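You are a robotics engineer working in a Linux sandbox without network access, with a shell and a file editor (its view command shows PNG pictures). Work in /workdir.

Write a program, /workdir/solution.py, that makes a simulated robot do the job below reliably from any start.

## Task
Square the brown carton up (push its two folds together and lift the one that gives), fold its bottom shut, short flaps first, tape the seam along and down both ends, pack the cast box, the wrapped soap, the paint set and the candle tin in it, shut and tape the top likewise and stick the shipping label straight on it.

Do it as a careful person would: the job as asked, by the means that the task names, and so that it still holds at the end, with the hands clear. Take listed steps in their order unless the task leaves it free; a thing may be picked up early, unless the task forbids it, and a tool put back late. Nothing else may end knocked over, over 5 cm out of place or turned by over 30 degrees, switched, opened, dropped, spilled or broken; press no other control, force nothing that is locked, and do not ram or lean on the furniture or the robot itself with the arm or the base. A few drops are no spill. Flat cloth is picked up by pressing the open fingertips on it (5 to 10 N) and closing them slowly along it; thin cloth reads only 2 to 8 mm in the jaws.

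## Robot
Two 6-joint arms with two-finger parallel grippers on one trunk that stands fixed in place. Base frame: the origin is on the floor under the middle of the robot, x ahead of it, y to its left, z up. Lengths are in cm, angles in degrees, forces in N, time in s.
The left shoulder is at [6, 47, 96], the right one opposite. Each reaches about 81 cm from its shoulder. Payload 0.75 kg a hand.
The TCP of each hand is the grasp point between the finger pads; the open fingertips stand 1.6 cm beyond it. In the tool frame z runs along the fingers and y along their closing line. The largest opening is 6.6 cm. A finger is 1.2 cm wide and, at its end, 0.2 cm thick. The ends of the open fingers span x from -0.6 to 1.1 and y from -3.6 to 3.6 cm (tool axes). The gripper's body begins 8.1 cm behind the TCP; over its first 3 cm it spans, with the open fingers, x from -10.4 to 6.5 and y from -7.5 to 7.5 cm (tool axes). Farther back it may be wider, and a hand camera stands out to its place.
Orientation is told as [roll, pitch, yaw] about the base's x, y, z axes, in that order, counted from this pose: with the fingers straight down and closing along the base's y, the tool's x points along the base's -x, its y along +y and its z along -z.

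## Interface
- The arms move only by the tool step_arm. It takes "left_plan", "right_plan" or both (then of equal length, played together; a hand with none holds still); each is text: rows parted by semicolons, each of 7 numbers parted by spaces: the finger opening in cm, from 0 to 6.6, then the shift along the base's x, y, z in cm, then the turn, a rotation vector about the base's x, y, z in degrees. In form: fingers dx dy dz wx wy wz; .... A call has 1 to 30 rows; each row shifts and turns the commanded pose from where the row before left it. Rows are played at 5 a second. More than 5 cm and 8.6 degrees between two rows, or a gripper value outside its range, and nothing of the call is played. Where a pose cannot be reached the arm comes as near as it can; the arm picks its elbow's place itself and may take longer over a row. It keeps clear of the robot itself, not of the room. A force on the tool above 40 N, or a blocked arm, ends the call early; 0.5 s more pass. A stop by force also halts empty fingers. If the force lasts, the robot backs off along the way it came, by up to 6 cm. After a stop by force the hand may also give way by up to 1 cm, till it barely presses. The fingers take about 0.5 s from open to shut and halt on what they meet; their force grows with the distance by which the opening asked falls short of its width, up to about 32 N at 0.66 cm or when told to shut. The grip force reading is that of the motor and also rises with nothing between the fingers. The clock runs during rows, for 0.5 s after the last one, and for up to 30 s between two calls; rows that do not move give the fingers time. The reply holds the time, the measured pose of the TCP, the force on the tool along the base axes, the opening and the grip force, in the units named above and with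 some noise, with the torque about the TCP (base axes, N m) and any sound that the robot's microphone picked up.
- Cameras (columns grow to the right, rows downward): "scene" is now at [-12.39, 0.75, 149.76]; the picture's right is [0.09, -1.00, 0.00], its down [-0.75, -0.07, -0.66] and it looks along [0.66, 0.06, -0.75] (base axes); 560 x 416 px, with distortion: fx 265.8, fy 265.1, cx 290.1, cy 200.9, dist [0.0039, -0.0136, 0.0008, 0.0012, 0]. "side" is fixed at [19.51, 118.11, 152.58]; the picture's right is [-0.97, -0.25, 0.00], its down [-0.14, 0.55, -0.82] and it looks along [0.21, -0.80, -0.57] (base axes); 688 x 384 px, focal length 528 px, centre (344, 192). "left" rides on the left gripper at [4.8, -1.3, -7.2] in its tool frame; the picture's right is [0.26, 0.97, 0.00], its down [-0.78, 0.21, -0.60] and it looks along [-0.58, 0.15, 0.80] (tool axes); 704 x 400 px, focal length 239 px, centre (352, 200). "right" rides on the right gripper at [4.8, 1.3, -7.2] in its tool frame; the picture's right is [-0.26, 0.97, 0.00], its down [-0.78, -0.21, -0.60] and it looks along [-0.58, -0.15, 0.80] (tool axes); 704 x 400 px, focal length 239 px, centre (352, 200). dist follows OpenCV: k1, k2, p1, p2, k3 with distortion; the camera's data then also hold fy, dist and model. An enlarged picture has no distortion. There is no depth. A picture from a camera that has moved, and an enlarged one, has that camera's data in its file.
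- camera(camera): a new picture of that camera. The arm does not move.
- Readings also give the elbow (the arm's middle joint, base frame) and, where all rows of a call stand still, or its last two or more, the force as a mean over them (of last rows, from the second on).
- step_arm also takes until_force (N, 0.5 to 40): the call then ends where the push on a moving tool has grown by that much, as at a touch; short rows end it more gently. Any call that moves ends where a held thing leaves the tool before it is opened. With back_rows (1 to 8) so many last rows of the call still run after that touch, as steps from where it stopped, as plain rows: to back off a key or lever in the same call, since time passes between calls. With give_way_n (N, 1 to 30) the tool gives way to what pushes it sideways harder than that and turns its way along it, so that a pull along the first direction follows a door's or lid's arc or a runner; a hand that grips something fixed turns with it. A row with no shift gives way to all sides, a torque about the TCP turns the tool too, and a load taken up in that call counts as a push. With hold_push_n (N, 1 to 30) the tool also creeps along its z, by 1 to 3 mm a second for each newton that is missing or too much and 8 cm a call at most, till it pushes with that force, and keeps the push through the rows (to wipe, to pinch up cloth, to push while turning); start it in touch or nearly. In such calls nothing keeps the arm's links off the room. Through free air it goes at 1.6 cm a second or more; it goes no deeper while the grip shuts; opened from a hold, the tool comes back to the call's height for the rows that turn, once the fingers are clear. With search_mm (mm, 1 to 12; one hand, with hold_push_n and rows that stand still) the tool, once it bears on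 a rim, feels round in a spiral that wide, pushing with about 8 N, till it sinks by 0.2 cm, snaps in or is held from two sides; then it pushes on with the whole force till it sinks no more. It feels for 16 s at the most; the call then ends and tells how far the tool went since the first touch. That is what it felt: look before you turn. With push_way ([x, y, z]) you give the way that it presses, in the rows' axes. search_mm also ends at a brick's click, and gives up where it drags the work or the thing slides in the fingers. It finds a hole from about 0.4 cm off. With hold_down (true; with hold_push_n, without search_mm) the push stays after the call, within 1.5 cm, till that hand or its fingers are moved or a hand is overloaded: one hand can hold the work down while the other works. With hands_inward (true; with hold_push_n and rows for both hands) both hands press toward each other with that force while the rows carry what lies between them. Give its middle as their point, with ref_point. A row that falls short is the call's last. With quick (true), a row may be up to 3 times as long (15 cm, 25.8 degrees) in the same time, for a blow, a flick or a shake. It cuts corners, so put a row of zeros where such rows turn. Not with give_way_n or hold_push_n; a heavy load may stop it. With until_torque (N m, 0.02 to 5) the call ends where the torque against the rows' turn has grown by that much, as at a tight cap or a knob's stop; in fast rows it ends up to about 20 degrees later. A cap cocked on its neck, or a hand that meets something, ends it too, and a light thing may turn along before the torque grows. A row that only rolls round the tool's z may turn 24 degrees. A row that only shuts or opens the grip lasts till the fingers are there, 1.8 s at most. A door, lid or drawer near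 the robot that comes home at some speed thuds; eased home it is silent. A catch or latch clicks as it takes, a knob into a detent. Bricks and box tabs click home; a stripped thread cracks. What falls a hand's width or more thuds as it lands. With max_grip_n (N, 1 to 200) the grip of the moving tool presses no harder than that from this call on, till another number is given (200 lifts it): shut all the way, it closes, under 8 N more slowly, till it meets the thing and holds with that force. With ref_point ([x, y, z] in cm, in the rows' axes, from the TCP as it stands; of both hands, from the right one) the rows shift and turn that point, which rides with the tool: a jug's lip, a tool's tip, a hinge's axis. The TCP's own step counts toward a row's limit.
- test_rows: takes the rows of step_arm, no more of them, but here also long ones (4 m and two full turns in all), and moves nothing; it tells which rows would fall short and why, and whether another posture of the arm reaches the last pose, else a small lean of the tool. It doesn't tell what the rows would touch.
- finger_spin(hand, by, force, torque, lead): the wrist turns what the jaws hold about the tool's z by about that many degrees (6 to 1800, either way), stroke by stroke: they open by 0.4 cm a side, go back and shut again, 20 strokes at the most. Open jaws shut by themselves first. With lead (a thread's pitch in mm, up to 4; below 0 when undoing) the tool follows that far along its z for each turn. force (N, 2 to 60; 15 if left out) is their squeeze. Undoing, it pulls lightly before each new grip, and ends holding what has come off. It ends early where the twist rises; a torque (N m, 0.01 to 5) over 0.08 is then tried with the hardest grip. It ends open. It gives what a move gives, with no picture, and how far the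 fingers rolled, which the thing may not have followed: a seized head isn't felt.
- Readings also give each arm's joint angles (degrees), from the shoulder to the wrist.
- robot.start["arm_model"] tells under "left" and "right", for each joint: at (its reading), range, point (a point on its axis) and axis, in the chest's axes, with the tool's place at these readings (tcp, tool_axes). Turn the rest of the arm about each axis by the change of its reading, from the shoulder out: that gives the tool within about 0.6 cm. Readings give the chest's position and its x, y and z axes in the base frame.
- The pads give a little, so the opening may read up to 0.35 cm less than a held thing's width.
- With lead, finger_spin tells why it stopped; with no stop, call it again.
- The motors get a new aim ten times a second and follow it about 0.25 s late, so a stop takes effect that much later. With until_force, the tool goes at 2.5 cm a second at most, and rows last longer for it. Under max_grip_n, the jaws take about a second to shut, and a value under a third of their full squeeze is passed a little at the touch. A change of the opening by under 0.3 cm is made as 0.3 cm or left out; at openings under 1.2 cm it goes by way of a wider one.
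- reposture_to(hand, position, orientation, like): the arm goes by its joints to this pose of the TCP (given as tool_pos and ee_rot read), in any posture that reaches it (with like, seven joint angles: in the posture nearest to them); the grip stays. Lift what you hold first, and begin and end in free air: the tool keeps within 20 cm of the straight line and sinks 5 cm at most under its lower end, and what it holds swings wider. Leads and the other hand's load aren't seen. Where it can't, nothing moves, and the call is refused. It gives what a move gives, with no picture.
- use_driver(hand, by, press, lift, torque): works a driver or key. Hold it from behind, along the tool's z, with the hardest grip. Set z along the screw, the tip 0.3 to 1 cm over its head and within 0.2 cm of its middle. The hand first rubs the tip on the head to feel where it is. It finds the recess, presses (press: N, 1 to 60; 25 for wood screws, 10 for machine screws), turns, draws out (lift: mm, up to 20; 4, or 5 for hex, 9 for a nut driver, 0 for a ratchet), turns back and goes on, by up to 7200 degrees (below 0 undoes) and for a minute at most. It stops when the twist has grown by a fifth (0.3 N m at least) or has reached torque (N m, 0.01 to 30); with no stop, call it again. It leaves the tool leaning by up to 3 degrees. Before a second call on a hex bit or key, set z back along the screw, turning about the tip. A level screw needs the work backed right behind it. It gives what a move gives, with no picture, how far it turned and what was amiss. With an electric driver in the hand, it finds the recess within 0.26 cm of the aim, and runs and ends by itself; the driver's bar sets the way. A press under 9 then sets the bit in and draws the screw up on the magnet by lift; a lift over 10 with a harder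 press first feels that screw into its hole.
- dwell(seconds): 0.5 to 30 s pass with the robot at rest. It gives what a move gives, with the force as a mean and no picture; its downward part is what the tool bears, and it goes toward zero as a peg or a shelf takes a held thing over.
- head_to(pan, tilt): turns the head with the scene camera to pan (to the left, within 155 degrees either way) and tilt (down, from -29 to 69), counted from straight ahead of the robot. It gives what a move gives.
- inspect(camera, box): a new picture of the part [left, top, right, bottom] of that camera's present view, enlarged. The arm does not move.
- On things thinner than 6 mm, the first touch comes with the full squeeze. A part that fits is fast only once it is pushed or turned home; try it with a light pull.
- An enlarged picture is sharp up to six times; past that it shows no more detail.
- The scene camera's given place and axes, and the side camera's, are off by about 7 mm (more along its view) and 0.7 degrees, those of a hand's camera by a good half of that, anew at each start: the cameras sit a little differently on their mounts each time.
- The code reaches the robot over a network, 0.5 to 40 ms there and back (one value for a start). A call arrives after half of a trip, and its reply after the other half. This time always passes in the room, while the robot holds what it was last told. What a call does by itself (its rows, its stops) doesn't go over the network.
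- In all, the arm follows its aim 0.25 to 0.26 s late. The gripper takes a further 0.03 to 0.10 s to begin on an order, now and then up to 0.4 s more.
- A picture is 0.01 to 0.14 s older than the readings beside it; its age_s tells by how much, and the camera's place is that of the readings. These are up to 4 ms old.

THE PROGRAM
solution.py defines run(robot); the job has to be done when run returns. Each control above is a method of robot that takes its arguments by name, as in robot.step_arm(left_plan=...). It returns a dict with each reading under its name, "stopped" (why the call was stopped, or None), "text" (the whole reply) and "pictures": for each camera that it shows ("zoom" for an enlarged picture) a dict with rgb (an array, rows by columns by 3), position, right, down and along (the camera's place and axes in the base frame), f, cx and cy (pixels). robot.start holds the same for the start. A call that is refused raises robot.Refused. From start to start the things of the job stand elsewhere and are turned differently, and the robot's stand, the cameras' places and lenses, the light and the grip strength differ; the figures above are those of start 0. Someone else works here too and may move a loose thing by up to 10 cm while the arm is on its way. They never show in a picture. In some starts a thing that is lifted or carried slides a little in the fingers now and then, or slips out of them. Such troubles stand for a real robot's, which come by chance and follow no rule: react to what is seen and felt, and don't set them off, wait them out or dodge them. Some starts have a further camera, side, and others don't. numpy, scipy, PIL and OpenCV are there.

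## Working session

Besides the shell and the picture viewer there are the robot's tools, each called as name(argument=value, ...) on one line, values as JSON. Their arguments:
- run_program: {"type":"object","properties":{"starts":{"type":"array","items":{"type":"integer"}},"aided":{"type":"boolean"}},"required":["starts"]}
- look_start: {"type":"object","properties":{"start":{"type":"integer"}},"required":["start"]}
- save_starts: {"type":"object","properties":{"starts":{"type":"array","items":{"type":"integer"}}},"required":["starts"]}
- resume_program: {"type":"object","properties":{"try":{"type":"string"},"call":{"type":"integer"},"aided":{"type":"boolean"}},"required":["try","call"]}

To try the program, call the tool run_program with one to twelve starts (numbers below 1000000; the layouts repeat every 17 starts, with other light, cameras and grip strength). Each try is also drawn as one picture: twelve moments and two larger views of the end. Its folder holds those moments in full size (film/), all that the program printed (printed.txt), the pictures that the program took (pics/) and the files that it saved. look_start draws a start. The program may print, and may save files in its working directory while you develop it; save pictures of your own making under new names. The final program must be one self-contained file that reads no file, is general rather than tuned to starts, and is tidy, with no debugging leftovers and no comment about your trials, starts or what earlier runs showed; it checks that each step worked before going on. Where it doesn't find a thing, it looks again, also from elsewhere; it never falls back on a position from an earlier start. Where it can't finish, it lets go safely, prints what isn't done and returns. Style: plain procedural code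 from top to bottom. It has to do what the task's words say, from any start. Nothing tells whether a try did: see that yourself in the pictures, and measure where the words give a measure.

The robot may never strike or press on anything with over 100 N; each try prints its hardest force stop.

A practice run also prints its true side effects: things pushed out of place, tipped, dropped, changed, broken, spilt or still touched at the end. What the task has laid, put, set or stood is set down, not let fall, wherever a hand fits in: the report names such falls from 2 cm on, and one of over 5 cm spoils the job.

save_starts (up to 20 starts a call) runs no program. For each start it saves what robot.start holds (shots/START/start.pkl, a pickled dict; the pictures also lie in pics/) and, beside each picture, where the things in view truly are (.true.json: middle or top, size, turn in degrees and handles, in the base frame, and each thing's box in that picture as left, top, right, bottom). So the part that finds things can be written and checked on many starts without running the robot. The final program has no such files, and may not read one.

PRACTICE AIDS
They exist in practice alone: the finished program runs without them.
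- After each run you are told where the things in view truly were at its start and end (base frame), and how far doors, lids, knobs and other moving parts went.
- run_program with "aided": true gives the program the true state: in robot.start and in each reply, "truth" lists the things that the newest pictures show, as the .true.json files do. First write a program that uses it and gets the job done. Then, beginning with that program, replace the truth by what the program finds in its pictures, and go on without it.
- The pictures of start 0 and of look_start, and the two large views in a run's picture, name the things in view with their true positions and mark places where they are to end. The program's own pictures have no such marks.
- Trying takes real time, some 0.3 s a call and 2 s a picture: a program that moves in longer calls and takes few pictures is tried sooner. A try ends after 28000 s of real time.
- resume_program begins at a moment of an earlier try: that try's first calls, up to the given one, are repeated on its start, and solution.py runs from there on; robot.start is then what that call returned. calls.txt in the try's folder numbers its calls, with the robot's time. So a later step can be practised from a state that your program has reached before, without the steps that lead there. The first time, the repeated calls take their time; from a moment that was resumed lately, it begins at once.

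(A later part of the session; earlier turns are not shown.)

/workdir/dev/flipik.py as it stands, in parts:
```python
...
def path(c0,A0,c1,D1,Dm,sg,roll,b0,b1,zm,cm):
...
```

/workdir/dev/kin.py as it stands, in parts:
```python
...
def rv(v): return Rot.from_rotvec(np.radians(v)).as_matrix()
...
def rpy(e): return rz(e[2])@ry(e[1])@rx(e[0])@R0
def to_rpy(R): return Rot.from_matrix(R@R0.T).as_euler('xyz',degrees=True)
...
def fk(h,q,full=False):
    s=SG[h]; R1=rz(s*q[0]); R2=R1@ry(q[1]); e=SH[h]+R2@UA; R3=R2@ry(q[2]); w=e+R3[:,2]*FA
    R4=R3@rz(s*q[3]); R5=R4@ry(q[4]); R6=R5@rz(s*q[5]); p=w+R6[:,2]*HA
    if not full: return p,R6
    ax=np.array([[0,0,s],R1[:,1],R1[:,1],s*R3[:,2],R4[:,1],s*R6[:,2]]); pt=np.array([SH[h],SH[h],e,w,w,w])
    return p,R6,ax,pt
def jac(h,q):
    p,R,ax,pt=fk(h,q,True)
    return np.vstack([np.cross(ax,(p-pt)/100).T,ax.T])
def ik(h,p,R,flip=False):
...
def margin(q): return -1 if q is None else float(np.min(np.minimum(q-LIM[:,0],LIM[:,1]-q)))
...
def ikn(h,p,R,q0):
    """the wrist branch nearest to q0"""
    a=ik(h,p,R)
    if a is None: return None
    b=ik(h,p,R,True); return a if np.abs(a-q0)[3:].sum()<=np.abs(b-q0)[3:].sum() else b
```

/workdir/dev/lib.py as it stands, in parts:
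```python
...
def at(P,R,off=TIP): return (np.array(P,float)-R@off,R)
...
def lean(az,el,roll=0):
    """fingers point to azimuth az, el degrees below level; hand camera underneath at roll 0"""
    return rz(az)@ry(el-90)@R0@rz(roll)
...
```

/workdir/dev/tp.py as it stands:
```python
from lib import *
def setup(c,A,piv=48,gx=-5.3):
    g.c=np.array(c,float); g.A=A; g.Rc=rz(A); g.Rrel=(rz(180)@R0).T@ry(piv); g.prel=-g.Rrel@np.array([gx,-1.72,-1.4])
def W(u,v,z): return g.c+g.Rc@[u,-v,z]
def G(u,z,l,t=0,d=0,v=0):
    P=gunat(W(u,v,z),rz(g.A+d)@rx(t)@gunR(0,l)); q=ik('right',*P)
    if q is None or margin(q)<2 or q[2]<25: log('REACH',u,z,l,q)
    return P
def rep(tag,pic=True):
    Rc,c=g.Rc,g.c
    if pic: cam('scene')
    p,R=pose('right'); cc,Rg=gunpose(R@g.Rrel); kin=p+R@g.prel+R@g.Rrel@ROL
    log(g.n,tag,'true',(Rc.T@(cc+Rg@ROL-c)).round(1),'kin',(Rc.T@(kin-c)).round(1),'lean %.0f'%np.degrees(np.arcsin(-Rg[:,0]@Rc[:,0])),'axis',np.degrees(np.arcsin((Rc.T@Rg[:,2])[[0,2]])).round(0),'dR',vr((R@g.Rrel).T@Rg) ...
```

```bash
cd /workdir; for r in runs/062*; do echo $r; ls -l --time-style=full-iso $r/solution.py $r/log.txt $r/D.pkl $r/film.png $(ls $r/my/*.png | head -1) | awk '{print $7,$9}'; done
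cat > /tmp/fit.py <<'E'
import sys,glob,pickle; sys.path.insert(0,'/workdir/dev')
from lib import *
for f in sorted(glob.glob('runs/062*/D.pkl')):
    D=pickle.load(open(f,'rb'))
    for h in H:
        d=[e for e in D if e['h']==h and e['w']>1]
        if not d: continue
        def tau(q):
            p,R,ax,pt=fk(h,q,True); com=pt[4]+R[:,2]*8
            t=np.array([np.cross(com-pt[i],[0,0,-1])@ax[i] for i in range(6)])
            return t/np.array([1,40,30,8,8,1])
        def res(x,mode):
            o=[]
            for e in d:
                q=e['q']; p,R=e['pose']; J=jac(h,q); dq=np.zeros(6); sh=np.zeros(3)
                if 's' in mode: sh=x[3:6]
                if 'j' in mode: dq=dq+x[6:12]
                if 'g' in mode: dq=dq+x[12:18]*tau(q)
                if 'p' in mode: dq=dq+x[18:24]*np.tanh(tau(q)*8)
                o.append(p+R@x[:3]+sh+(J[:3]@np.radians(dq))*100-np.array(e['t']['centre']))
            return np.r_[np.ravel(o),x[3:]*0.02]
        print(f[5:-6],h,len(d))
        for mode in ('','s','j','jg','jp','jgp'):
            s=least_squares(res,np.zeros(24),args=(mode,)); r=s.fun[:3*len(d)].reshape(-1,3); x=s.x
            print('  %-4s'%mode,'rms',r.std(0).round(2),'max',np.linalg.norm(r,axis=1).max().round(2),'obj',x[:3].round(2),*[n+str(x[a:b].round(1)) for n,a,b in (('s',3,6),('j',6,12),('g',12,18),('p',18,24)) if n in mode])
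E
python3 /tmp/fit.py
```

```text
runs/062_start104
13:54:08.699609274 runs/062_start104/D.pkl
00:00:00.000000000 runs/062_start104/film.png
13:54:08.699609274 runs/062_start104/log.txt
13:48:11.486102024 runs/062_start104/my/003_scene.png
13:48:03.839268902 runs/062_start104/solution.py
runs/062_start11
13:54:21.270085418 runs/062_start11/D.pkl
00:00:00.000000000 runs/062_start11/film.png
13:54:21.270085418 runs/062_start11/log.txt
13:48:11.286102033 runs/062_start11/my/003_scene.png
13:48:04.315556735 runs/062_start11/solution.py
runs/062_start13
13:55:19.884892740 runs/062_start13/D.pkl
00:00:00.000000000 runs/062_start13/film.png
13:55:19.884892740 runs/062_start13/log.txt
13:48:11.546102022 runs/062_start13/my/003_scene.png
13:48:04.177952876 runs/062_start13/solution.py
runs/062_start5
13:55:04.333146278 runs/062_start5/D.pkl
00:00:00.000000000 runs/062_start5/film.png
13:55:04.333146278 runs/062_start5/log.txt
13:48:11.186102038 runs/062_start5/my/003_scene.png
13:48:04.018763232 runs/062_start5/solution.py
062_start104 left 30
       rms [0.23 0.23 0.17] max 1.07 obj [0.41 0.17 1.01]
  s    rms [0.11 0.18 0.17] max 0.5 obj [0.41 0.03 1.56] s[0.1 0.4 0.5]
  j    rms [0.07 0.07 0.05] max 0.23 obj [0.35 0.   1.21] j[-0.9 -0.1 -0.3  1.1  1.1  0. ]
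  jg   rms [0.05 0.08 0.04] max 0.21 obj [0.35 0.   1.1 ] j[-0.8  0.7 -0.3  1.   1.4  0. ] g[ 0.  -0.5 -0.3 -0.2  0.2  0. ]
  jp   rms [0.06 0.07 0.05] max 0.21 obj [ 0.35 -0.    1.23] j[-0.9 -0.1 -0.1  1.1  1.1 -0. ] p[-0.  -0.1 -0.1  0.   0.1  0. ]
  jgp  rms [0.05 0.08 0.04] max 0.2 obj [0.35 0.   1.08] j[-0.8  0.4 -0.1  1.   1.5 -0. ] g[ 0.  -0.5 -0.3 -0.3 -0.2 -0. ] p[ 0.   0.4 -0.1  0.   0.1  0. ]
062_start11 left 30
       rms [0.28 0.29 0.33] max 1.13 obj [0.5  0.02 0.7 ]
  s    rms [0.28 0.29 0.33] max 1.15 obj [0.51 0.04 0.64] s[-0.  -0.1 -0.1]
  j    rms [0.07 0.06 0.06] max 0.22 obj [ 0.47 -0.02  0.67] j[-0.9  0.1  0.1  2.8 -0.3  0. ]
  jg   rms [0.06 0.06 0.05] max 0.18 obj [ 0.47 -0.02  0.85] j[-0.9 -1.   0.   2.9 -0.6  0. ] g[-0.   0.6  0.4  0.6 -0.1  0. ]
  jp   rms [0.07 0.06 0.06] max 0.22 obj [ 0.47 -0.02  0.66] j[-0.9 -0.   0.   2.9 -0.3  0. ] p[-0.   0.1  0.   0.  -0.   0. ]
  jgp  rms [0.06 0.05 0.05] max 0.18 obj [ 0.48 -0.03  0.81] j[-0.9 -0.5  0.   2.9 -0.6  0. ] g[ 0.   0.5  0.4  0.9 -0.8 -0. ] p[ 0.  -0.4  0.  -0.2  0.2  0. ]
062_start13 left 30
       rms [0.17 0.22 0.2 ] max 0.83 obj [-0.08  0.12  0.93]
  s    rms [0.13 0.19 0.2 ] max 0.52 obj [-0.11  0.03  1.23] s[0.  0.3 0.3]
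  j    rms [0.04 0.04 0.04] max 0.16 obj [-0.17 -0.01  0.92] j[-0.9  0.2 -0.2  1.6  0.8  0. ]
  jg   rms [0.04 0.04 0.04] max 0.15 obj [-0.17 -0.01  0.92] j[-0.9  0.3 -0.2  1.6  0.9 -0. ] g[-0.  -0.  -0.1 -0.   0.2  0. ]
  jp   rms [0.04 0.04 0.04] max 0.15 obj [-0.18 -0.01  0.94] j[-0.9  0.1 -0.1  1.6  0.8 -0. ] p[-0.   0.1 -0.1  0.   0.1  0. ]
  jgp  rms [0.04 0.04 0.04] max 0.14 obj [-0.17 -0.01  0.9 ] j[-0.9  0.2 -0.1  1.6  0.9 -0. ] g[-0.  -0.1 -0.2 -0.1 -0.3 -0. ] p[ 0.   0.2 -0.1 -0.   0.2  0. ]
062_start13 right 30
       rms [0.4  0.26 0.34] max 1.12 obj [ 0.3  -0.08  0.96]
  s    rms [0.35 0.26 0.36] max 1.12 obj [ 0.31 -0.07  0.54] s[ 0.2  0.3 -0.4]
  j    rms [0.07 0.07 0.07] max 0.21 obj [0.32 0.02 0.91] j[-0.9 -0.1  0.7  3.2 -1.3  0. ]
  jg   rms [0.05 0.07 0.05] max 0.16 obj [0.32 0.02 1.01] j[-0.9 -1.   1.2  3.4 -1.4  0. ] g[ 0.   0.7 -0.4  0.5  0.1  0. ]
  jp   rms [0.05 0.07 0.07] max 0.22 obj [0.32 0.02 0.91] j[-0.9 -0.1  0.3  3.3 -1.2  0. ] p[ 0.  -0.   0.3  0.2 -0.1  0. ]
  jgp  rms [0.05 0.07 0.05] max 0.16 obj [0.32 0.02 1.01] j[-1.  -0.5  0.7  3.4 -1.4 -0. ] g[-0.   0.6 -0.6 -0.1  0.5  0. ] p[ 0.  -0.5  0.7  0.3 -0.1  0. ]
062_start5 left 30
       rms [0.31 0.24 0.47] max 1.0 obj [ 0.11 -0.1   1.53]
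  s    rms [0.27 0.23 0.47] max 0.77 obj [0.11 0.01 1.15] s[-0.1 -0.3 -0.4]
  j    rms [0.24 0.22 0.45] max 0.73 obj [0.14 0.02 1.36] j[ 0.5  0.   0.4 -0.3 -1.1  0. ]
  jg   rms [0.19 0.21 0.41] max 0.97 obj [ 0.2  -0.02  1.99] j[ 0.3 -4.7  2.  -0.  -3.2  0. ] g[ 0.   2.8  0.1 -0.5  0.5  0. ]
  jp   rms [0.23 0.22 0.45] max 0.73 obj [0.18 0.   1.27] j[ 0.4 -0.1  0.3 -0.3 -1.4  0. ] p[ 0.   0.2  0.3 -0.6 -0.3  0. ]
  jgp  rms [0.19 0.21 0.41] max 0.98 obj [ 0.2  -0.02  2.05] j[ 0.3 -2.5  0.9  0.  -3.3 -0. ] g[ 0.   3.   0.3 -0.5  1.8  0. ] p[-0.  -2.5  0.9  0.1 -0.4  0. ]
062_start5 right 30
       rms [0.24 0.17 0.21] max 0.77 obj [ 0.15 -0.01  1.47]
  s    rms [0.2  0.16 0.21] max 0.64 obj [ 0.14 -0.03  1.09] s[ 0.   0.3 -0.3]
  j    rms [0.09 0.09 0.16] max 0.28 obj [0.15 0.   1.45] j[-0.1 -0.4  0.8  1.2 -1.5  0. ]
  jg   rms [0.08 0.09 0.14] max 0.31 obj [0.14 0.01 1.66] j[-0.2 -1.7  1.7  1.4 -1.7  0. ] g[-0.   0.9 -0.8  0.9  0.8  0. ]
  jp   rms [0.09 0.09 0.16] max 0.29 obj [ 0.15 -0.    1.5 ] j[-0.1 -0.3  0.4  1.3 -1.4  0. ] p[-0.  -0.2  0.4  0.2  0.1  0. ]
  jgp  rms [0.08 0.09 0.14] max 0.32 obj [0.15 0.01 1.66] j[-0.2 -0.9  1.   1.5 -1.7 -0. ] g[-0.   0.9 -1.   0.4  1.3 -0. ] p[ 0.  -0.9  1.   0.2 -0.1  0. ]
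```

```bash
cd /workdir
cat > /tmp/des.py <<'E'
import sys; sys.path.insert(0,'/workdir/dev')
from lib import *
C=np.array([-12.5,0,149.5]); rng=np.random.default_rng(int(sys.argv[1]))
def mir(P,az,el,ro,h): return at(P,lean(az,el,ro)) if h=='left' else at(P*[1,-1,1],lean(-az,el,-ro))
def dseg(a,b,P):
    t=np.linspace(0,1,12)[:,None]; X=a+(b-a)*t; d=P-C; L=np.linalg.norm(d); d=d/L; s=np.clip((X-C)@d,0,L)
    return np.linalg.norm(X-C-s[:,None]*d,axis=1).min()
def rowsof(h,p,R,pts):
    q=ik(h,p,R); _,_,ax,pt=fk(h,q,True); o=[]
    for X in pts:
        J=np.zeros((3,18)); k=0 if h=='left' else 6
        J[:,k:k+6]=np.cross(ax,X-pt).T*np.pi/180
        J[:,12:15]=-np.eye(3); J[:,15:]=-np.cross(np.eye(3),X-C).T*np.pi/180
        o.append(J)
    return o
pri=np.r_[[1,.5,.7,2.5,1.5,2.5]*2,1,.7,1,.7,.7,.7]
cand=[]
while len(cand)<1500:
    P=np.array([rng.integers(26,50),rng.integers(8,42),rng.integers(86,114)],float); az,el,ro=rng.integers(-18,19)*10,rng.integers(0,10)*10,rng.integers(-5,7)*30
    p,R=mir(P,az,el,ro,'left'); q=ik('left',p,R)
    if q is None or margin(q)<10 or q[2]<32 or q[4]<20 or abs(q[5])>130 or abs(q[3])>130: continue
    d=(P-C)/np.linalg.norm(P-C)
    if abs(d@R[:,2])>0.5 or abs(d@R[:,1])>0.5: continue
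    B=np.array([[x,y,z] for x,y,z in ((6.5,0,-8),(-11.5,0,-9.4),(-11.5,0,-13.5),(0,7.5,-7),(0,-7.5,-7),(0,0,-20),(0,3.6,1.6),(0,-3.6,1.6))])@R.T+p
    if B[:,2].min()<85.5 or B[:,1].min()<5 or B[:,0].max()>54 or B[:,0].min()<14 or (B[:,2][B[:,0]<21]<88).any(): continue
    G=C+d*(77-C[2])/d[2]
    if G[0]<28 or (G[0]<76 and G[1]>14): continue
    _,_,ax,pt=fk('left',q,True)
    if min(dseg(pt[2],pt[3],P),dseg(pt[0],pt[2],P))<12: continue
    I=np.zeros((18,18))
    for h in H:
        p,R=mir(P,az,el,ro,h); a,b=rowsof(h,p,R,[p+R@[.25,s*3.4,1.6] for s in (1,-1)]); dd=(p-C)/np.linalg.norm(p-C); N=np.eye(3)-np.outer(dd,dd)
        m=N@(a+b)/2/0.1; e=N@(a-b)/0.08; I+=m.T@m+e.T@e
    cand.append(((P,az,el,ro,q),I))
M=np.zeros((18,18)); n=0
for h,P,az,el,ro in [('left',[36,0,85],-113,45,0),('left',[28,-3,88],-113,76,0),('left',[30,-3,84],-25,40,0),('left',[35,-3,77],-113,74,180),('left',[32,35,76],-80,74,180),('left',[38,12,75],-90,40,0),('left',[48,25,81],10,22,90),
   ('right',[36,-10,85],67,45,0),('right',[46,-10,88],67,76,0),('right',[38,-22,75],90,47,0),('right',[24,-33,76],10,80,0),('right',[38,-43,76],-160,88,0),('right',[45,-22,103],67,45,-90)]:
    P=np.array(P,float); p,R=at(P,lean(az,el,ro))
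    if ik(h,p,R) is None: print('no',P); continue
    J=rowsof(h,p,R,[P])[0]; A=J.copy(); A[:,12:]=0; Cc=J-A; d=P-C
    E=A+(np.eye(3)-np.outer(d,[0,0,1])/d[2])@Cc; M+=E.T@E; n+=1
def cost(S): return np.sqrt(np.trace(M@np.linalg.inv(np.diag(1/pri**2)+sum(cand[i][1] for i in S)))/n)
for N in (6,8,10):
    S=list(rng.integers(0,len(cand),N))
    for it in range(3):
        for k in range(N): S[k]=min((i for i in range(len(cand)) if i not in S[:k]+S[k+1:]),key=lambda i:cost(S[:k]+[i]+S[k+1:]))
    print(N,cost(S).round(3))
    if N==8:
        for i in S: print(cand[i][0][:4],cand[i][0][4].round(0))
        print(np.sqrt(np.diag(np.linalg.inv(np.diag(1/pri**2)+sum(cand[i][1] for i in S)))))
E
python3 /tmp/des.py 0
```

```text
6 0.259
8 0.225
(array([43.,  9., 86.]), np.int64(-130), np.int64(40), np.int64(0)) [  28.   48.   65.   49.   84. -115.]
(array([26.,  8., 86.]), np.int64(-100), np.int64(40), np.int64(0)) [  45.   15.  126.   85.   39. -125.]
(array([ 35.,  41., 112.]), np.int64(-60), np.int64(10), np.int64(-120)) [-34. -22. 132.  79.  90.   9.]
(array([ 34.,  12., 112.]), np.int64(-70), np.int64(0), np.int64(-150)) [ 35. -13. 132. 125.  44.  15.]
(array([ 33.,  17., 113.]), np.int64(-70), np.int64(50), np.int64(60)) [ 38. -15.  99.  23.  62. -97.]
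(array([27.,  9., 87.]), np.int64(-140), np.int64(50), np.int64(-150)) [42. 26. 99. 43. 69. 31.]
(array([ 48.,  38., 112.]), np.int64(80), np.int64(90), np.int64(-150)) [  12.   18.   51.   -0.  111. -118.]
(array([46.,  8., 90.]), np.int64(-80), np.int64(20), np.int64(-120)) [ 27.  31. 105. 103.  50. -14.]
[0.14 0.21 0.18 0.19 0.2  0.6  0.14 0.21 0.18 0.19 0.2  0.6  0.17 0.21 0.14 0.11 0.19 0.12]
10 0.203
```

```bash
mkdir -p /workdir/dev/src; cd /workdir/dev/src; cat > 10_base.py <<'E'
"""Squares, closes, tapes, packs and labels a carton with two arms and the head camera."""
from types import SimpleNamespace

import cv2
import numpy as np
from scipy.ndimage import binary_fill_holes
from scipy.optimize import least_squares
from scipy.spatial.transform import Rotation

HANDS = ("left", "right")
SIDE = {"left": 1, "right": -1}
UP = np.array([0.0, 0.0, 1.0])
TABLE = 74.0
OPEN = 6.6

S = SimpleNamespace()  # all that the program has been told or has found out


class Trouble(Exception):
    """A step that cannot be finished."""


# ---------------------------------------------------------------- geometry
def turn(vector):
    return Rotation.from_rotvec(np.radians(vector)).as_matrix()


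def turn_of(R):
    return np.degrees(Rotation.from_matrix(R).as_rotvec())


def cos_sin(angle):
    return np.cos(np.radians(angle)), np.sin(np.radians(angle))


def rx(angle):
    c, s = cos_sin(angle)
    return np.array([[1, 0, 0], [0, c, -s], [0, s, c]])


def ry(angle):
    c, s = cos_sin(angle)
    return np.array([[c, 0, s], [0, 1, 0], [-s, 0, c]])


def rz(angle):
    c, s = cos_sin(angle)
    return np.array([[c, -s, 0], [s, c, 0], [0, 0, 1]])


def wrap(angle, period=360):
    return (angle + period / 2) % period - period / 2


def spot(place, u, v, z):
    """The point at height z, u along and v across a place (x, y, heading)."""
    return np.array([place[0], place[1], 0]) + rz(place[2]) @ (u, v, z)


def lean(heading, dip, roll=0):
    """Hand axes: fingers toward a heading, dip degrees under level; at roll 0 the hand camera is below."""
    return rz(heading) @ ry(dip + 90) @ rz(roll)


def shifted(pose, by):
    return pose[0] + np.asarray(by, float), pose[1]


def backed(pose, cm):
    return shifted(pose, -cm * pose[1][:, 2])


# ---------------------------------------------------------------- the arms (a pose is fingertip, hand axes)
SHOULDER = {"left": np.array([6.0, 47, 96]), "right": np.array([6.0, -47, 96])}
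UPPER_ARM, FOREARM = np.array([5.955, 0, 30.0]), 30.0
TCP_TO_TIP = np.array([0.25, 0, 1.6])
WRIST_TO_TIP = TCP_TO_TIP + (0, 0, 19.98)
LOWEST = np.array([-175, -104, 26, -175, 10, -175])
HIGHEST = np.array([175, 70, 178, 175, 126, 175])
PLAY = np.array([0.2, 0.82, 0.5, 0, 0, 0])  # how far each joint trails its aim
PARKED = {h: (np.array([22, 38 * SIDE[h], 106.0]), lean(0, 90)) for h in HANDS}


def forward(h, q):
    s = -SIDE[h]
    R = rz(s * q[0]) @ ry(q[1])
    elbow = SHOULDER[h] + R @ UPPER_ARM
    R = R @ ry(q[2])
    wrist = elbow + R[:, 2] * FOREARM
    R = R @ rz(s * q[3]) @ ry(q[4]) @ rz(s * q[5])
    return wrist + R @ WRIST_TO_TIP, R


def inverse(h, pose):
    """Joint angles for a pose; one that is too far gives the stretched arm."""
    s, upper = -SIDE[h], np.linalg.norm(UPPER_ARM)
    w = pose[0] - pose[1] @ WRIST_TO_TIP - SHOULDER[h]
    bend = np.arccos(np.clip((w @ w - upper**2 - FOREARM**2) / (2 * upper * FOREARM), -1, 1))
    slant = np.arctan2(UPPER_ARM[0], UPPER_ARM[2])
    rise = np.arctan2(np.hypot(w[0], w[1]), w[2]) - np.arctan2(FOREARM * np.sin(bend), upper + FOREARM * np.cos(bend))
    q1, q2, q3 = np.degrees([np.arctan2(w[1], w[0]), rise - slant, bend + slant])
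    M = (rz(q1) @ ry(q2 + q3)).T @ pose[1]
    q4, q5, q6 = np.degrees([np.arctan2(M[1, 2], M[0, 2]), np.arccos(np.clip(M[2, 2], -1, 1)),
                             np.arctan2(M[2, 1], -M[2, 0])])
    return np.array([s * q1, q2, q3, s * q4, q5, s * q6])


def reach(h, pose):
    """Degrees that the joint nearest to its end has left in a pose."""
    q = inverse(h, pose) - S.zero[h]
    return min((q - LOWEST).min(), (HIGHEST - q).min())


def read_joints(h):
    roll, pitch, yaw = S.reply[h + "_ee_rot"]
    R = rz(yaw) @ ry(pitch) @ rx(roll) @ ry(180)
    return inverse(h, (np.array(S.reply[h + "_tool_pos"]) + R @ TCP_TO_TIP, R))


def where(h):
    return forward(h, read_joints(h) + S.zero[h])


def opening(h):
    return S.reply[h + "_width"]


def behind(h):
    """From the commanded fingertip to the true one."""
    return where(h)[0] - S.goal[h][0]


def ask(control, **arguments):
    reply = getattr(S.robot, control)(**arguments)
    if "left_tool_pos" in reply:
        S.reply = {name: value for name, value in reply.items() if name != "pictures"}
    S.heard += "".join(line for line in reply["text"].splitlines() if line.startswith("heard"))
    return reply


def anchor(h):
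    """Count the next rows from where the hand has come to rest."""
    S.goal[h] = where(h)
    S.aim[h] = forward(h, read_joints(h) + S.lag[h])


def rows_for(h, path):
    rows, q = [], inverse(h, S.goal[h])
    for pose in path:
        before, q = q, inverse(h, pose)
        S.lag[h] = np.clip(S.lag[h] + np.clip(8 * (q - before), -PLAY, PLAY), -PLAY, PLAY)
        (p0, R0), (p1, R1) = S.aim[h], forward(h, q - S.zero[h] + S.lag[h])
        step = (p1 - R1 @ TCP_TO_TIP) - (p0 - R0 @ TCP_TO_TIP)
        rows.append(" ".join("%.3f" % v for v in (S.width[h], *step, *turn_of(R1 @ R0.T))))
        S.goal[h], S.aim[h] = pose, (p1, R1)
    return "; ".join(rows)


def play(paths, **options):
    """Play one pose a row for each hand; tells whether all rows ran."""
    count = max(len(path) for path in paths.values())
    paths = {h: path + [path[-1]] * (count - len(path)) for h, path in paths.items()}
    for part in np.array_split(np.arange(count), -(-count // 30)):
        plans = {h + "_plan": rows_for(h, [paths[h][i] for i in part]) for h in paths}
        reply = ask("step_arm", **plans, **options)
        if reply["stopped"] or "out of reach" in reply["text"]:
            for h in paths:
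                S.lag[h] = np.zeros(6)
                anchor(h)
            return False
    return True


def press(left=None, right=None, cm=0.8, degrees=5, **options):
    """Straight lines through poses, counted from the last command, so that a push is kept."""
    stops = {h: [v] if isinstance(v, tuple) else v for h, v in zip(HANDS, (left, right)) if v is not None}
    last, paths = {h: S.goal[h] for h in stops}, {h: [] for h in stops}
    for i in range(max(len(v) for v in stops.values())):
        ahead = {h: v[min(i, len(v) - 1)] for h, v in stops.items()}
        legs = {h: (ahead[h][0] - last[h][0], turn_of(ahead[h][1] @ last[h][1].T)) for h in stops}
        count = int(max(max(np.linalg.norm(d) / cm, np.linalg.norm(w) / degrees) for d, w in legs.values()) + 0.99)
        for h, (d, w) in legs.items():
            paths[h] += [(last[h][0] + d * t, turn(w * t) @ last[h][1]) for t in np.linspace(0, 1, max(count, 1) + 1)[1:]]
        last = ahead
    return play(paths, **options)


def move(left=None, right=None, cm=2.5, **options):
    """Straight lines through free air."""
    for h, stops in zip(HANDS, (left, right)):
        if stops is not None:
            anchor(h)
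    return press(left, right, cm=cm, degrees=6, **options)


def lift(cm, *hands):
    return press(**{h: shifted(S.goal[h], cm * UP) for h in hands}, cm=2)


def jaws(force=200, **widths):
    S.width.update(widths)
    return play({h: [S.goal[h]] * 2 for h in widths}, max_grip_n=force)


def per_hand(steps):
    """A list of {hand: pose} as {hand: list of poses}."""
    return {h: [step[h] for step in steps] for h in steps[0]}


# ---------------------------------------------------------------- keeping clear
def grid(xs, ys, zs):
    return np.array([(x, y, z) for x in xs for y in ys for z in zs], float)


HAND_BODY = np.vstack([grid((-2, 2), (-7.5, -4, 0, 4, 7.5), (-8.6, -11)), grid((4, 6.5), (-2, 2), (-9.7, -13)),
                       grid((-6.5, -9, -11.5), (-2.2, 2.2), (-11, -15)), grid((-3, 3), (-3, 3), (-16, -21, -25))])
ROOM = {"table": ((40, 0, 0), 200, 200, TABLE), "deck": ((-12.5, 0, 0), 30, 62, 83.0),
        "leaflet": ((83, 0, 0), 20, 100, 125.0)}  # each a block: place, half length, half width, top


def hand_points(pose, width, load=()):
    fingers = [(x * (0.4 + 0.33 * d), y * (width / 2 + 0.2 + 0.3 * d), -d)
               for d in (0, 2.5, 5, 7.5) for x in (-1, 1) for y in (-1, 1)]
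    return pose[0] + np.vstack([fingers, HAND_BODY, *load]) @ pose[1].T


def clearance(points, blocks):
    gaps = [99.0]
    for place, half_length, half_width, top in blocks:
        local = np.abs((points - spot(place, 0, 0, 0)) @ rz(place[2]))
        gaps.append(np.max([local[:, 0] - half_length, local[:, 1] - half_width, points[:, 2] - top], axis=0).min())
    return min(gaps)


def apart(a, b):
    return np.linalg.norm(a[:, None] - b[None], axis=2).min()


def joint_path(h, poses):
    path = []
    for a, b in zip(poses, poses[1:]):
        qa, qb = inverse(h, a), inverse(h, b)
        fine = [forward(h, qa + (qb - qa) * t) for t in np.linspace(0, 1, 13)]
        size = max(max(np.linalg.norm(p[0] - o[0]) / 3.6, np.linalg.norm(turn_of(p[1] @ o[1].T)) / 7)
                   for o, p in zip(fine, fine[1:]))
        count = int(max(12 * size, np.abs(qb - qa).max() / 9)) + 1
        path += [forward(h, qa + (qb - qa) * t) for t in np.linspace(0, 1, count + 1)[1:]]
    return path


def route(h, goal, others):
    """The first of some ways to a pose that keeps clear of all things and of the other hand's points."""
    def room(pose):
        points = hand_points(pose, max(S.width[h], opening(h)), S.load[h])
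        return min(clearance(points, S.blocks.values()), apart(points, others) - 2.5)

    start, best = where(h), (-99, None)
    enough = min(2.5, room(start) - 0.3, room(goal) - 0.3)
    out = np.array([-0.4, SIDE[h], 0.6])
    detours = [(0 * UP, 0 * UP)] + [(a * d, b * d) for d in (5 * UP, 10 * UP, 8 * out, 16 * UP, 15 * out)
                                    for a, b in ((1, 0), (0, 1), (1, 1))]
    for middle in ([], [PARKED[h]]):
        for first, last in detours:
            poses = [start] + [shifted(start, first)] * bool(first.any()) + middle
            poses += [shifted(goal, last)] * bool(last.any()) + [goal]
            if all(reach(h, pose) > 0 for pose in poses[1:-1]):
                path = joint_path(h, poses)
                gap = min(room(pose) for pose in path)
                if gap >= enough:
                    return path
                best = max(best, (gap, path), key=lambda pair: pair[0])
    if best[0] < min(0, enough - 1):
        raise Trouble("the %s hand finds no free way" % h)
    return best[1]


def travel(**goals):
    """Bring the hands to poses by free ways, together where they cannot meet."""
    def points(h, pose):
        return hand_points(pose, S.width[h], S.load[h])

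    paths = {}
    for h, other in (HANDS, HANDS[::-1]):
        if h in goals:
            anchor(h)
            paths[h] = route(h, goals[h], points(other, goals.get(other) or where(other)))
    turns = [paths]
    if len(paths) == 2:
        count = max(len(path) for path in paths.values())
        both = {h: path + [path[-1]] * (count - len(path)) for h, path in paths.items()}
        if min(apart(points("left", a), points("right", b)) for a, b in zip(*both.values())) < 4:
            turns = [{"right": route("right", PARKED["right"], points("left", where("left")))},
                     {"left": paths["left"]}, {"right": joint_path("right", [PARKED["right"], goals["right"]])}]
    for part in turns:
        if not play(part):
            return False
    return True


def park(*hands):
    return travel(**{h: PARKED[h] for h in hands or HANDS})


E
cat > 20_camera.py <<'E'
# ---------------------------------------------------------------- the head camera
def corrected(picture, error=None):
    """The picture with its camera's place and axes as they truly are."""
    error = S.camera_error if error is None else error
    axes = turn(error[3:]) @ np.column_stack([picture["right"], picture["down"], picture["along"]])
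    return dict(picture, eye=picture["position"] + error[:3], axes=axes)


def project(picture, points):
    local = (np.atleast_2d(points) - picture["eye"]) @ picture["axes"]
    return local[:, :2] / local[:, 2:] * picture["f"] + (picture["cx"], picture["cy"])


def on_level(picture, pixels, z):
    flat = (np.atleast_2d(pixels) - (picture["cx"], picture["cy"])) / picture["f"]
    rays = np.column_stack([flat, np.ones(len(flat))]) @ picture["axes"].T
    return picture["eye"] + rays * ((z - picture["eye"][2]) / rays[:, 2:])


def zoom(point, radius):
    """An enlarged picture that shows radius cm above and below a point."""
    view = corrected(S.view)
    rows, columns = S.view_size
    u, v = project(view, point)[0]
    high = min(view["f"] * radius / ((point - view["eye"]) @ view["axes"][:, 2]), rows / 2 - 1)
    wide = high * columns / rows
    u, v = np.clip(u, wide, columns - wide), np.clip(v, high, rows - high)
    box = [int(u - wide), int(v - high), int(u + wide), int(v + high)]
    return corrected(ask("inspect", camera="scene", box=box)["pictures"]["zoom"])


def aim_head(pan, tilt):
    ask("head_to", pan=pan, tilt=tilt)
    picture = ask("camera", camera="scene")["pictures"]["scene"]
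    S.view_size = picture["rgb"].shape[:2]
    S.view = {name: value for name, value in picture.items() if name != "rgb"}


def begin(robot):
    S.robot, S.heard = robot, ""
    S.reply = {name: value for name, value in robot.start.items() if name != "pictures"}
    S.zero, S.lag = ({h: np.zeros(6) for h in HANDS} for _ in range(2))
    S.goal, S.aim, S.width, S.load = {}, {}, {h: OPEN for h in HANDS}, {h: [] for h in HANDS}
    S.camera_error = np.zeros(6)
    S.blocks = dict(ROOM, unknown=((40, 0, 0), 200, 200, TABLE + 8))
    for h in HANDS:
        anchor(h)
    aim_head(0, 42)


E
cd /workdir; cat > /tmp/order.py <<'E'
import itertools,numpy as np,sys
exec(open('/workdir/dev/src/10_base.py').read())
S.zero={h:np.zeros(6) for h in HANDS}
P=[((43,9,86),-130,40,0),((26,8,86),-100,40,0),((35,41,112),-60,10,-120),((34,12,112),-70,0,-150),((33,17,113),-70,50,60),((27,9,87),-140,50,-150),((48,38,112),80,90,-150),((46,8,90),-80,20,-120)]
Q=[inverse('left',(np.array(p,float),lean(*a))) for p,*a in P]; q0=inverse('left',PARKED['left']); print(q0)
best=min((sum(np.abs(a-b).max() for a,b in zip([q0]+[Q[i] for i in o],[Q[i] for i in o]+[q0])),o) for o in itertools.permutations(range(8)))
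print(best); print([P[i] for i in best[1]]); print(np.array([Q[i] for i in best[1]]).round())
E
python3 /tmp/order.py
```

```text
[ 2.89797077e+01 -3.28270627e+01  1.16814406e+02 -3.41839981e-15
  9.60126564e+01  2.89797077e+01]
(np.float64(639.9124918399133), (5, 3, 7, 1, 0, 6, 4, 2))
[((27, 9, 87), -140, 50, -150), ((34, 12, 112), -70, 0, -150), ((46, 8, 90), -80, 20, -120), ((26, 8, 86), -100, 40, 0), ((43, 9, 86), -130, 40, 0), ((48, 38, 112), 80, 90, -150), ((33, 17, 113), -70, 50, 60), ((35, 41, 112), -60, 10, -120)]
[[  42.   26.   99.   43.   69.   31.]
 [  35.  -13.  132.  125.   44.   15.]
 [  27.   31.  105.  103.   50.  -14.]
 [  45.   15.  126.   85.   39. -125.]
 [  28.   48.   65.   49.   84. -115.]
 [  12.   18.   51.   -0.  111. -118.]
 [  38.  -15.   99.   23.   62.  -97.]
 [ -34.  -22.  132.   79.   90.    9.]]
```

```bash
cd /workdir; cat > dev/spy.py <<'E'
"""dev harness: logs, keeps pictures and truth, checkpoints between steps"""
import os,pickle,sys,time,traceback,shutil,numpy as np,cv2
np.set_printoptions(precision=2,suppress=True,linewidth=170)
D=type('D',(),{})(); D.n=0; D.truth={}; D.tag=''; D.hist=[]
def log(*a):
    with open('log.txt','a') as f: print('%3d'%D.n,*a,file=f)
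QUIET=('left_','right_','clock','chest','head','left joints','right joints','stops so far','stopped in')
class Spy:
    def __init__(s,robot,M): s.r=robot; s.M=M; s.start=robot.start; s.Refused=robot.Refused; s.note(robot.start)
    def note(s,r):
        if 'clock' in r: D.clock=r['clock']
        for t in r.get('truth',[]): D.truth[t['name']]=dict(t,t=D.clock,n=D.n)
    def __getattr__(s,name):
        def f(**kw):
            r=getattr(s.r,name)(**kw); S=s.M['S']
            if name!='test_rows': D.n+=1
            s.note(r); who='<'.join(x.name for x in traceback.extract_stack()[::-1] if x.name not in('f','ask','play','press','move','zoom','<lambda>','<listcomp>','<dictcomp>'))
            who='<'.join(who.split('<')[:2])
            D.hist.append(dict(n=D.n,name=name,who=who,kw=kw,r={k:v for k,v in r.items() if k not in('pictures','truth')},goal=dict(getattr(S,'goal',{}))))
            if name=='step_arm':
                extra=[l[:150] for l in r['text'].split('\n') if not l.startswith(QUIET)]
                if r['stopped'] or extra: log('  !',who,(r['stopped'] or '')[:90],extra or '')
            for k,c in r.get('pictures',{}).items():
                if name=='step_arm': continue
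                os.makedirs('my',exist_ok=True); b='my/%03d_%s_%s'%(D.n,k[0],who.replace('<','-'))
                cv2.imwrite(b+'.png',c['rgb'][:,:,::-1])
                pickle.dump(dict({a:v for a,v in c.items() if a!='rgb'},truth=dict(D.truth),S={a:v for a,v in vars(S).items() if a!='robot'},n=D.n),open(b+'.pkl','wb'))
            return r
        return f
def flaps():
    s=[''.join(w[0] if w!='back' else 'k' for w in n.split()[2:])+'=%.0f'%t['now'] for n,t in D.truth.items() if n.startswith('brown carton ') and 'now' in t and t['n']==D.n]
    b=D.truth.get('brown carton')
    return ' '.join(sorted(s,key=lambda x:(x[1],x[0])))+(' | %s %s %s'%(b['centre'],b['yaw'],b['tilt']) if b and b['n']==D.n else '')
def st(tag,*hs,pic=False):
    M=D.M; S=M['S']
    for h in hs or M['HANDS']:
        log(tag,h[0],M['where'](h)[0].round(1),'err',M['behind'](h).round(1),'F',np.round(S.reply[h+'_force']),'w',S.reply[h+'_width'])
    if D.hist and flaps(): log(tag,flaps())
def drive(robot,M,resume=None,until=None):
    S=M['S']; D.M=M; steps=M['STEPS']; names=[s[0] if isinstance(s[0],str) else s[0].__name__ for s in steps]; k=0; D.clock=0; os.makedirs('ck',exist_ok=True); t0=time.time()
    if resume:
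        for f in os.listdir(f'/workdir/runs/{resume[0]}/ck'): 
            if int(f[:2])<=resume[1]: shutil.copy(f'/workdir/runs/{resume[0]}/ck/{f}','ck')
        k=resume[1]; ck=pickle.load(open('ck/%02d.pkl'%k,'rb')); vars(S).update(ck['S']); D.n=ck['n']; D.truth=ck['truth']; S.robot=Spy(robot,M)
    else: M['begin'](Spy(robot,M))
    try:
        for i in range(k,len(steps) if until is None else until+1):
            pickle.dump(dict(S={a:v for a,v in vars(S).items() if a!='robot'},n=D.n,truth=D.truth),open('ck/%02d.pkl'%i,'wb'))
            log('== %d %s  t=%.0f wall=%.0f'%(i,names[i],D.clock,time.time()-t0)); steps[i][1]()
        pickle.dump(dict(S={a:v for a,v in vars(S).items() if a!='robot'},n=D.n,truth=D.truth),open('ck/%02d.pkl'%(i+1),'wb')); log('== END t=%.0f wall=%.0f'%(D.clock,time.time()-t0),flaps())
    except Exception as e:
        log('FAILED',repr(e),flaps()); log(''.join(traceback.format_exc().splitlines(True)[-8:]))
    finally: pickle.dump(D.hist,open('hist.pkl','wb'))
def load(b):
    b=b[:-4] if b[-4]=='.' else b; c=pickle.load(open(b+'.pkl','rb')); c['rgb']=cv2.imread(b+'.png')[:,:,::-1].copy(); return c
E
cat > build <<'E'
#!/usr/bin/env python3
"""build [final] | build [RUN STEP] [-u LAST]; lines ending in #dev are dropped from the final"""
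import sys,glob,pickle,os,re
os.chdir('/workdir'); a=sys.argv[1:]
src=''.join(open(f).read() for f in sorted(glob.glob('dev/src/*.py')))
clean=''.join(l for l in src.splitlines(True) if not l.rstrip().endswith('#dev')).rstrip()+'\n'
open('dev/sol.py','w').write(clean)
if a==['final']: open('solution.py','w').write(clean); compile(clean,'s','exec'); print('final',len(clean.splitlines()),'lines'); sys.exit()
until=None; resume=None
if '-u' in a: i=a.index('-u'); until=int(a[i+1]); a=a[:i]+a[i+2:]
if a:
    run=os.path.basename(sorted(glob.glob('runs/'+a[0]+('' if '_' in a[0] else '*')))[0]); resume=(run,int(a[1]))
    print('try',run,'call',pickle.load(open('runs/%s/ck/%02d.pkl'%resume,'rb'))['n'])
src+='\nimport sys; sys.path.insert(0,"/workdir/dev")\nfrom spy import log,st,D,flaps,drive\nexec(open("/workdir/dev/extra.py").read())\ndef run(robot): drive(robot,globals(),%r,%r)\n'%(resume,until)
compile(src,'s','exec'); open('solution.py','w').write(src)
E
chmod +x build; touch dev/extra.py
cat > dev/src/30_cal.py <<'E'
SHOW_POSES = [((27, 9, 87), -140, 50, -150), ((34, 12, 112), -70, 0, -150), ((46, 8, 90), -80, 20, -120),
              ((26, 8, 86), -100, 40, 0), ((43, 9, 86), -130, 40, 0), ((48, 38, 112), 80, 90, -150),
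              ((33, 17, 113), -70, 50, 60), ((35, 41, 112), -60, 10, -120)]
def calibrate():
    for point, heading, dip, roll in SHOW_POSES:
        travel(**{h: (np.array(point) * (1.0, s, 1), lean(s * heading, dip, s * roll)) for h, s in SIDE.items()})
        for h in HANDS:
            zoom(where(h)[0], 8)
def survey():
    park()
    zoom(np.array([42,0,75.]),40); zoom(np.array([40,-5,75.]),22); zoom(np.array([40,30,75.]),22); zoom(np.array([38,-38,75.]),20)
STEPS=[("cal",calibrate),("survey",survey)]
E
./build
cat > dev/dry2.py <<'E'
"""ideal robot for dry runs"""
import sys,pickle,os,numpy as np; sys.path.insert(0,'/workdir/dev')
import kin as K
S0=pickle.load(open('/workdir/shots/11/start.pkl','rb'))
class F:
    Refused=ValueError
    def __init__(s,r=None): s.start=dict(r or S0); s.r=dict(r or S0,stopped=None,text='clock'); s.r.pop('pictures',0); s.rows=0
    def step_arm(s,**k):
        s.r=dict(s.r); n=0
        for h in ('left','right'):
            if h+'_plan' in k:
                p=np.array(s.r[h+'_tool_pos'],float); R=K.rpy(s.r[h+'_ee_rot']); q0=K.ik(h,p,R); n=0
                for row in k[h+'_plan'].split(';'):
                    v=np.array(row.split(),float); n+=1; assert np.linalg.norm(v[1:4])<=5 and np.linalg.norm(v[4:])<=8.6,('row',h,v)
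                    p=p+v[1:4]; R=K.rv(v[4:])@R; q=K.ikn(h,p,R,q0)
                    if q is None or K.margin(q)<0 or q[2]<22 or np.abs(q-q0).max()>45: print('BAD',h,p.round(1),None if q is None else q.round(0))
                    if q is not None: q0=q
                s.r[h+'_tool_pos']=p; s.r[h+'_ee_rot']=K.to_rpy(R); s.r[h+'_width']=v[0]
        s.r['clock']+=n/5+0.5
        return s.r
    def __getattr__(s,n):
        def f(**k):
            P=dict(S0['pictures']); P['zoom']=P['scene']; return dict(s.r,pictures=P)
        return f
if __name__=='__main__':
    import runpy; os.makedirs('/tmp/dry',exist_ok=True); os.chdir('/tmp/dry'); os.system('rm -rf *')
    runpy.run_path('/workdir/solution.py')['run'](F()); os.system('cat log.txt')
E
python3 dev/dry2.py
```

```text
  2 == 0 cal  t=0 wall=0
 26 == 1 survey  t=26 wall=2
 31 == END t=30 wall=2 
```

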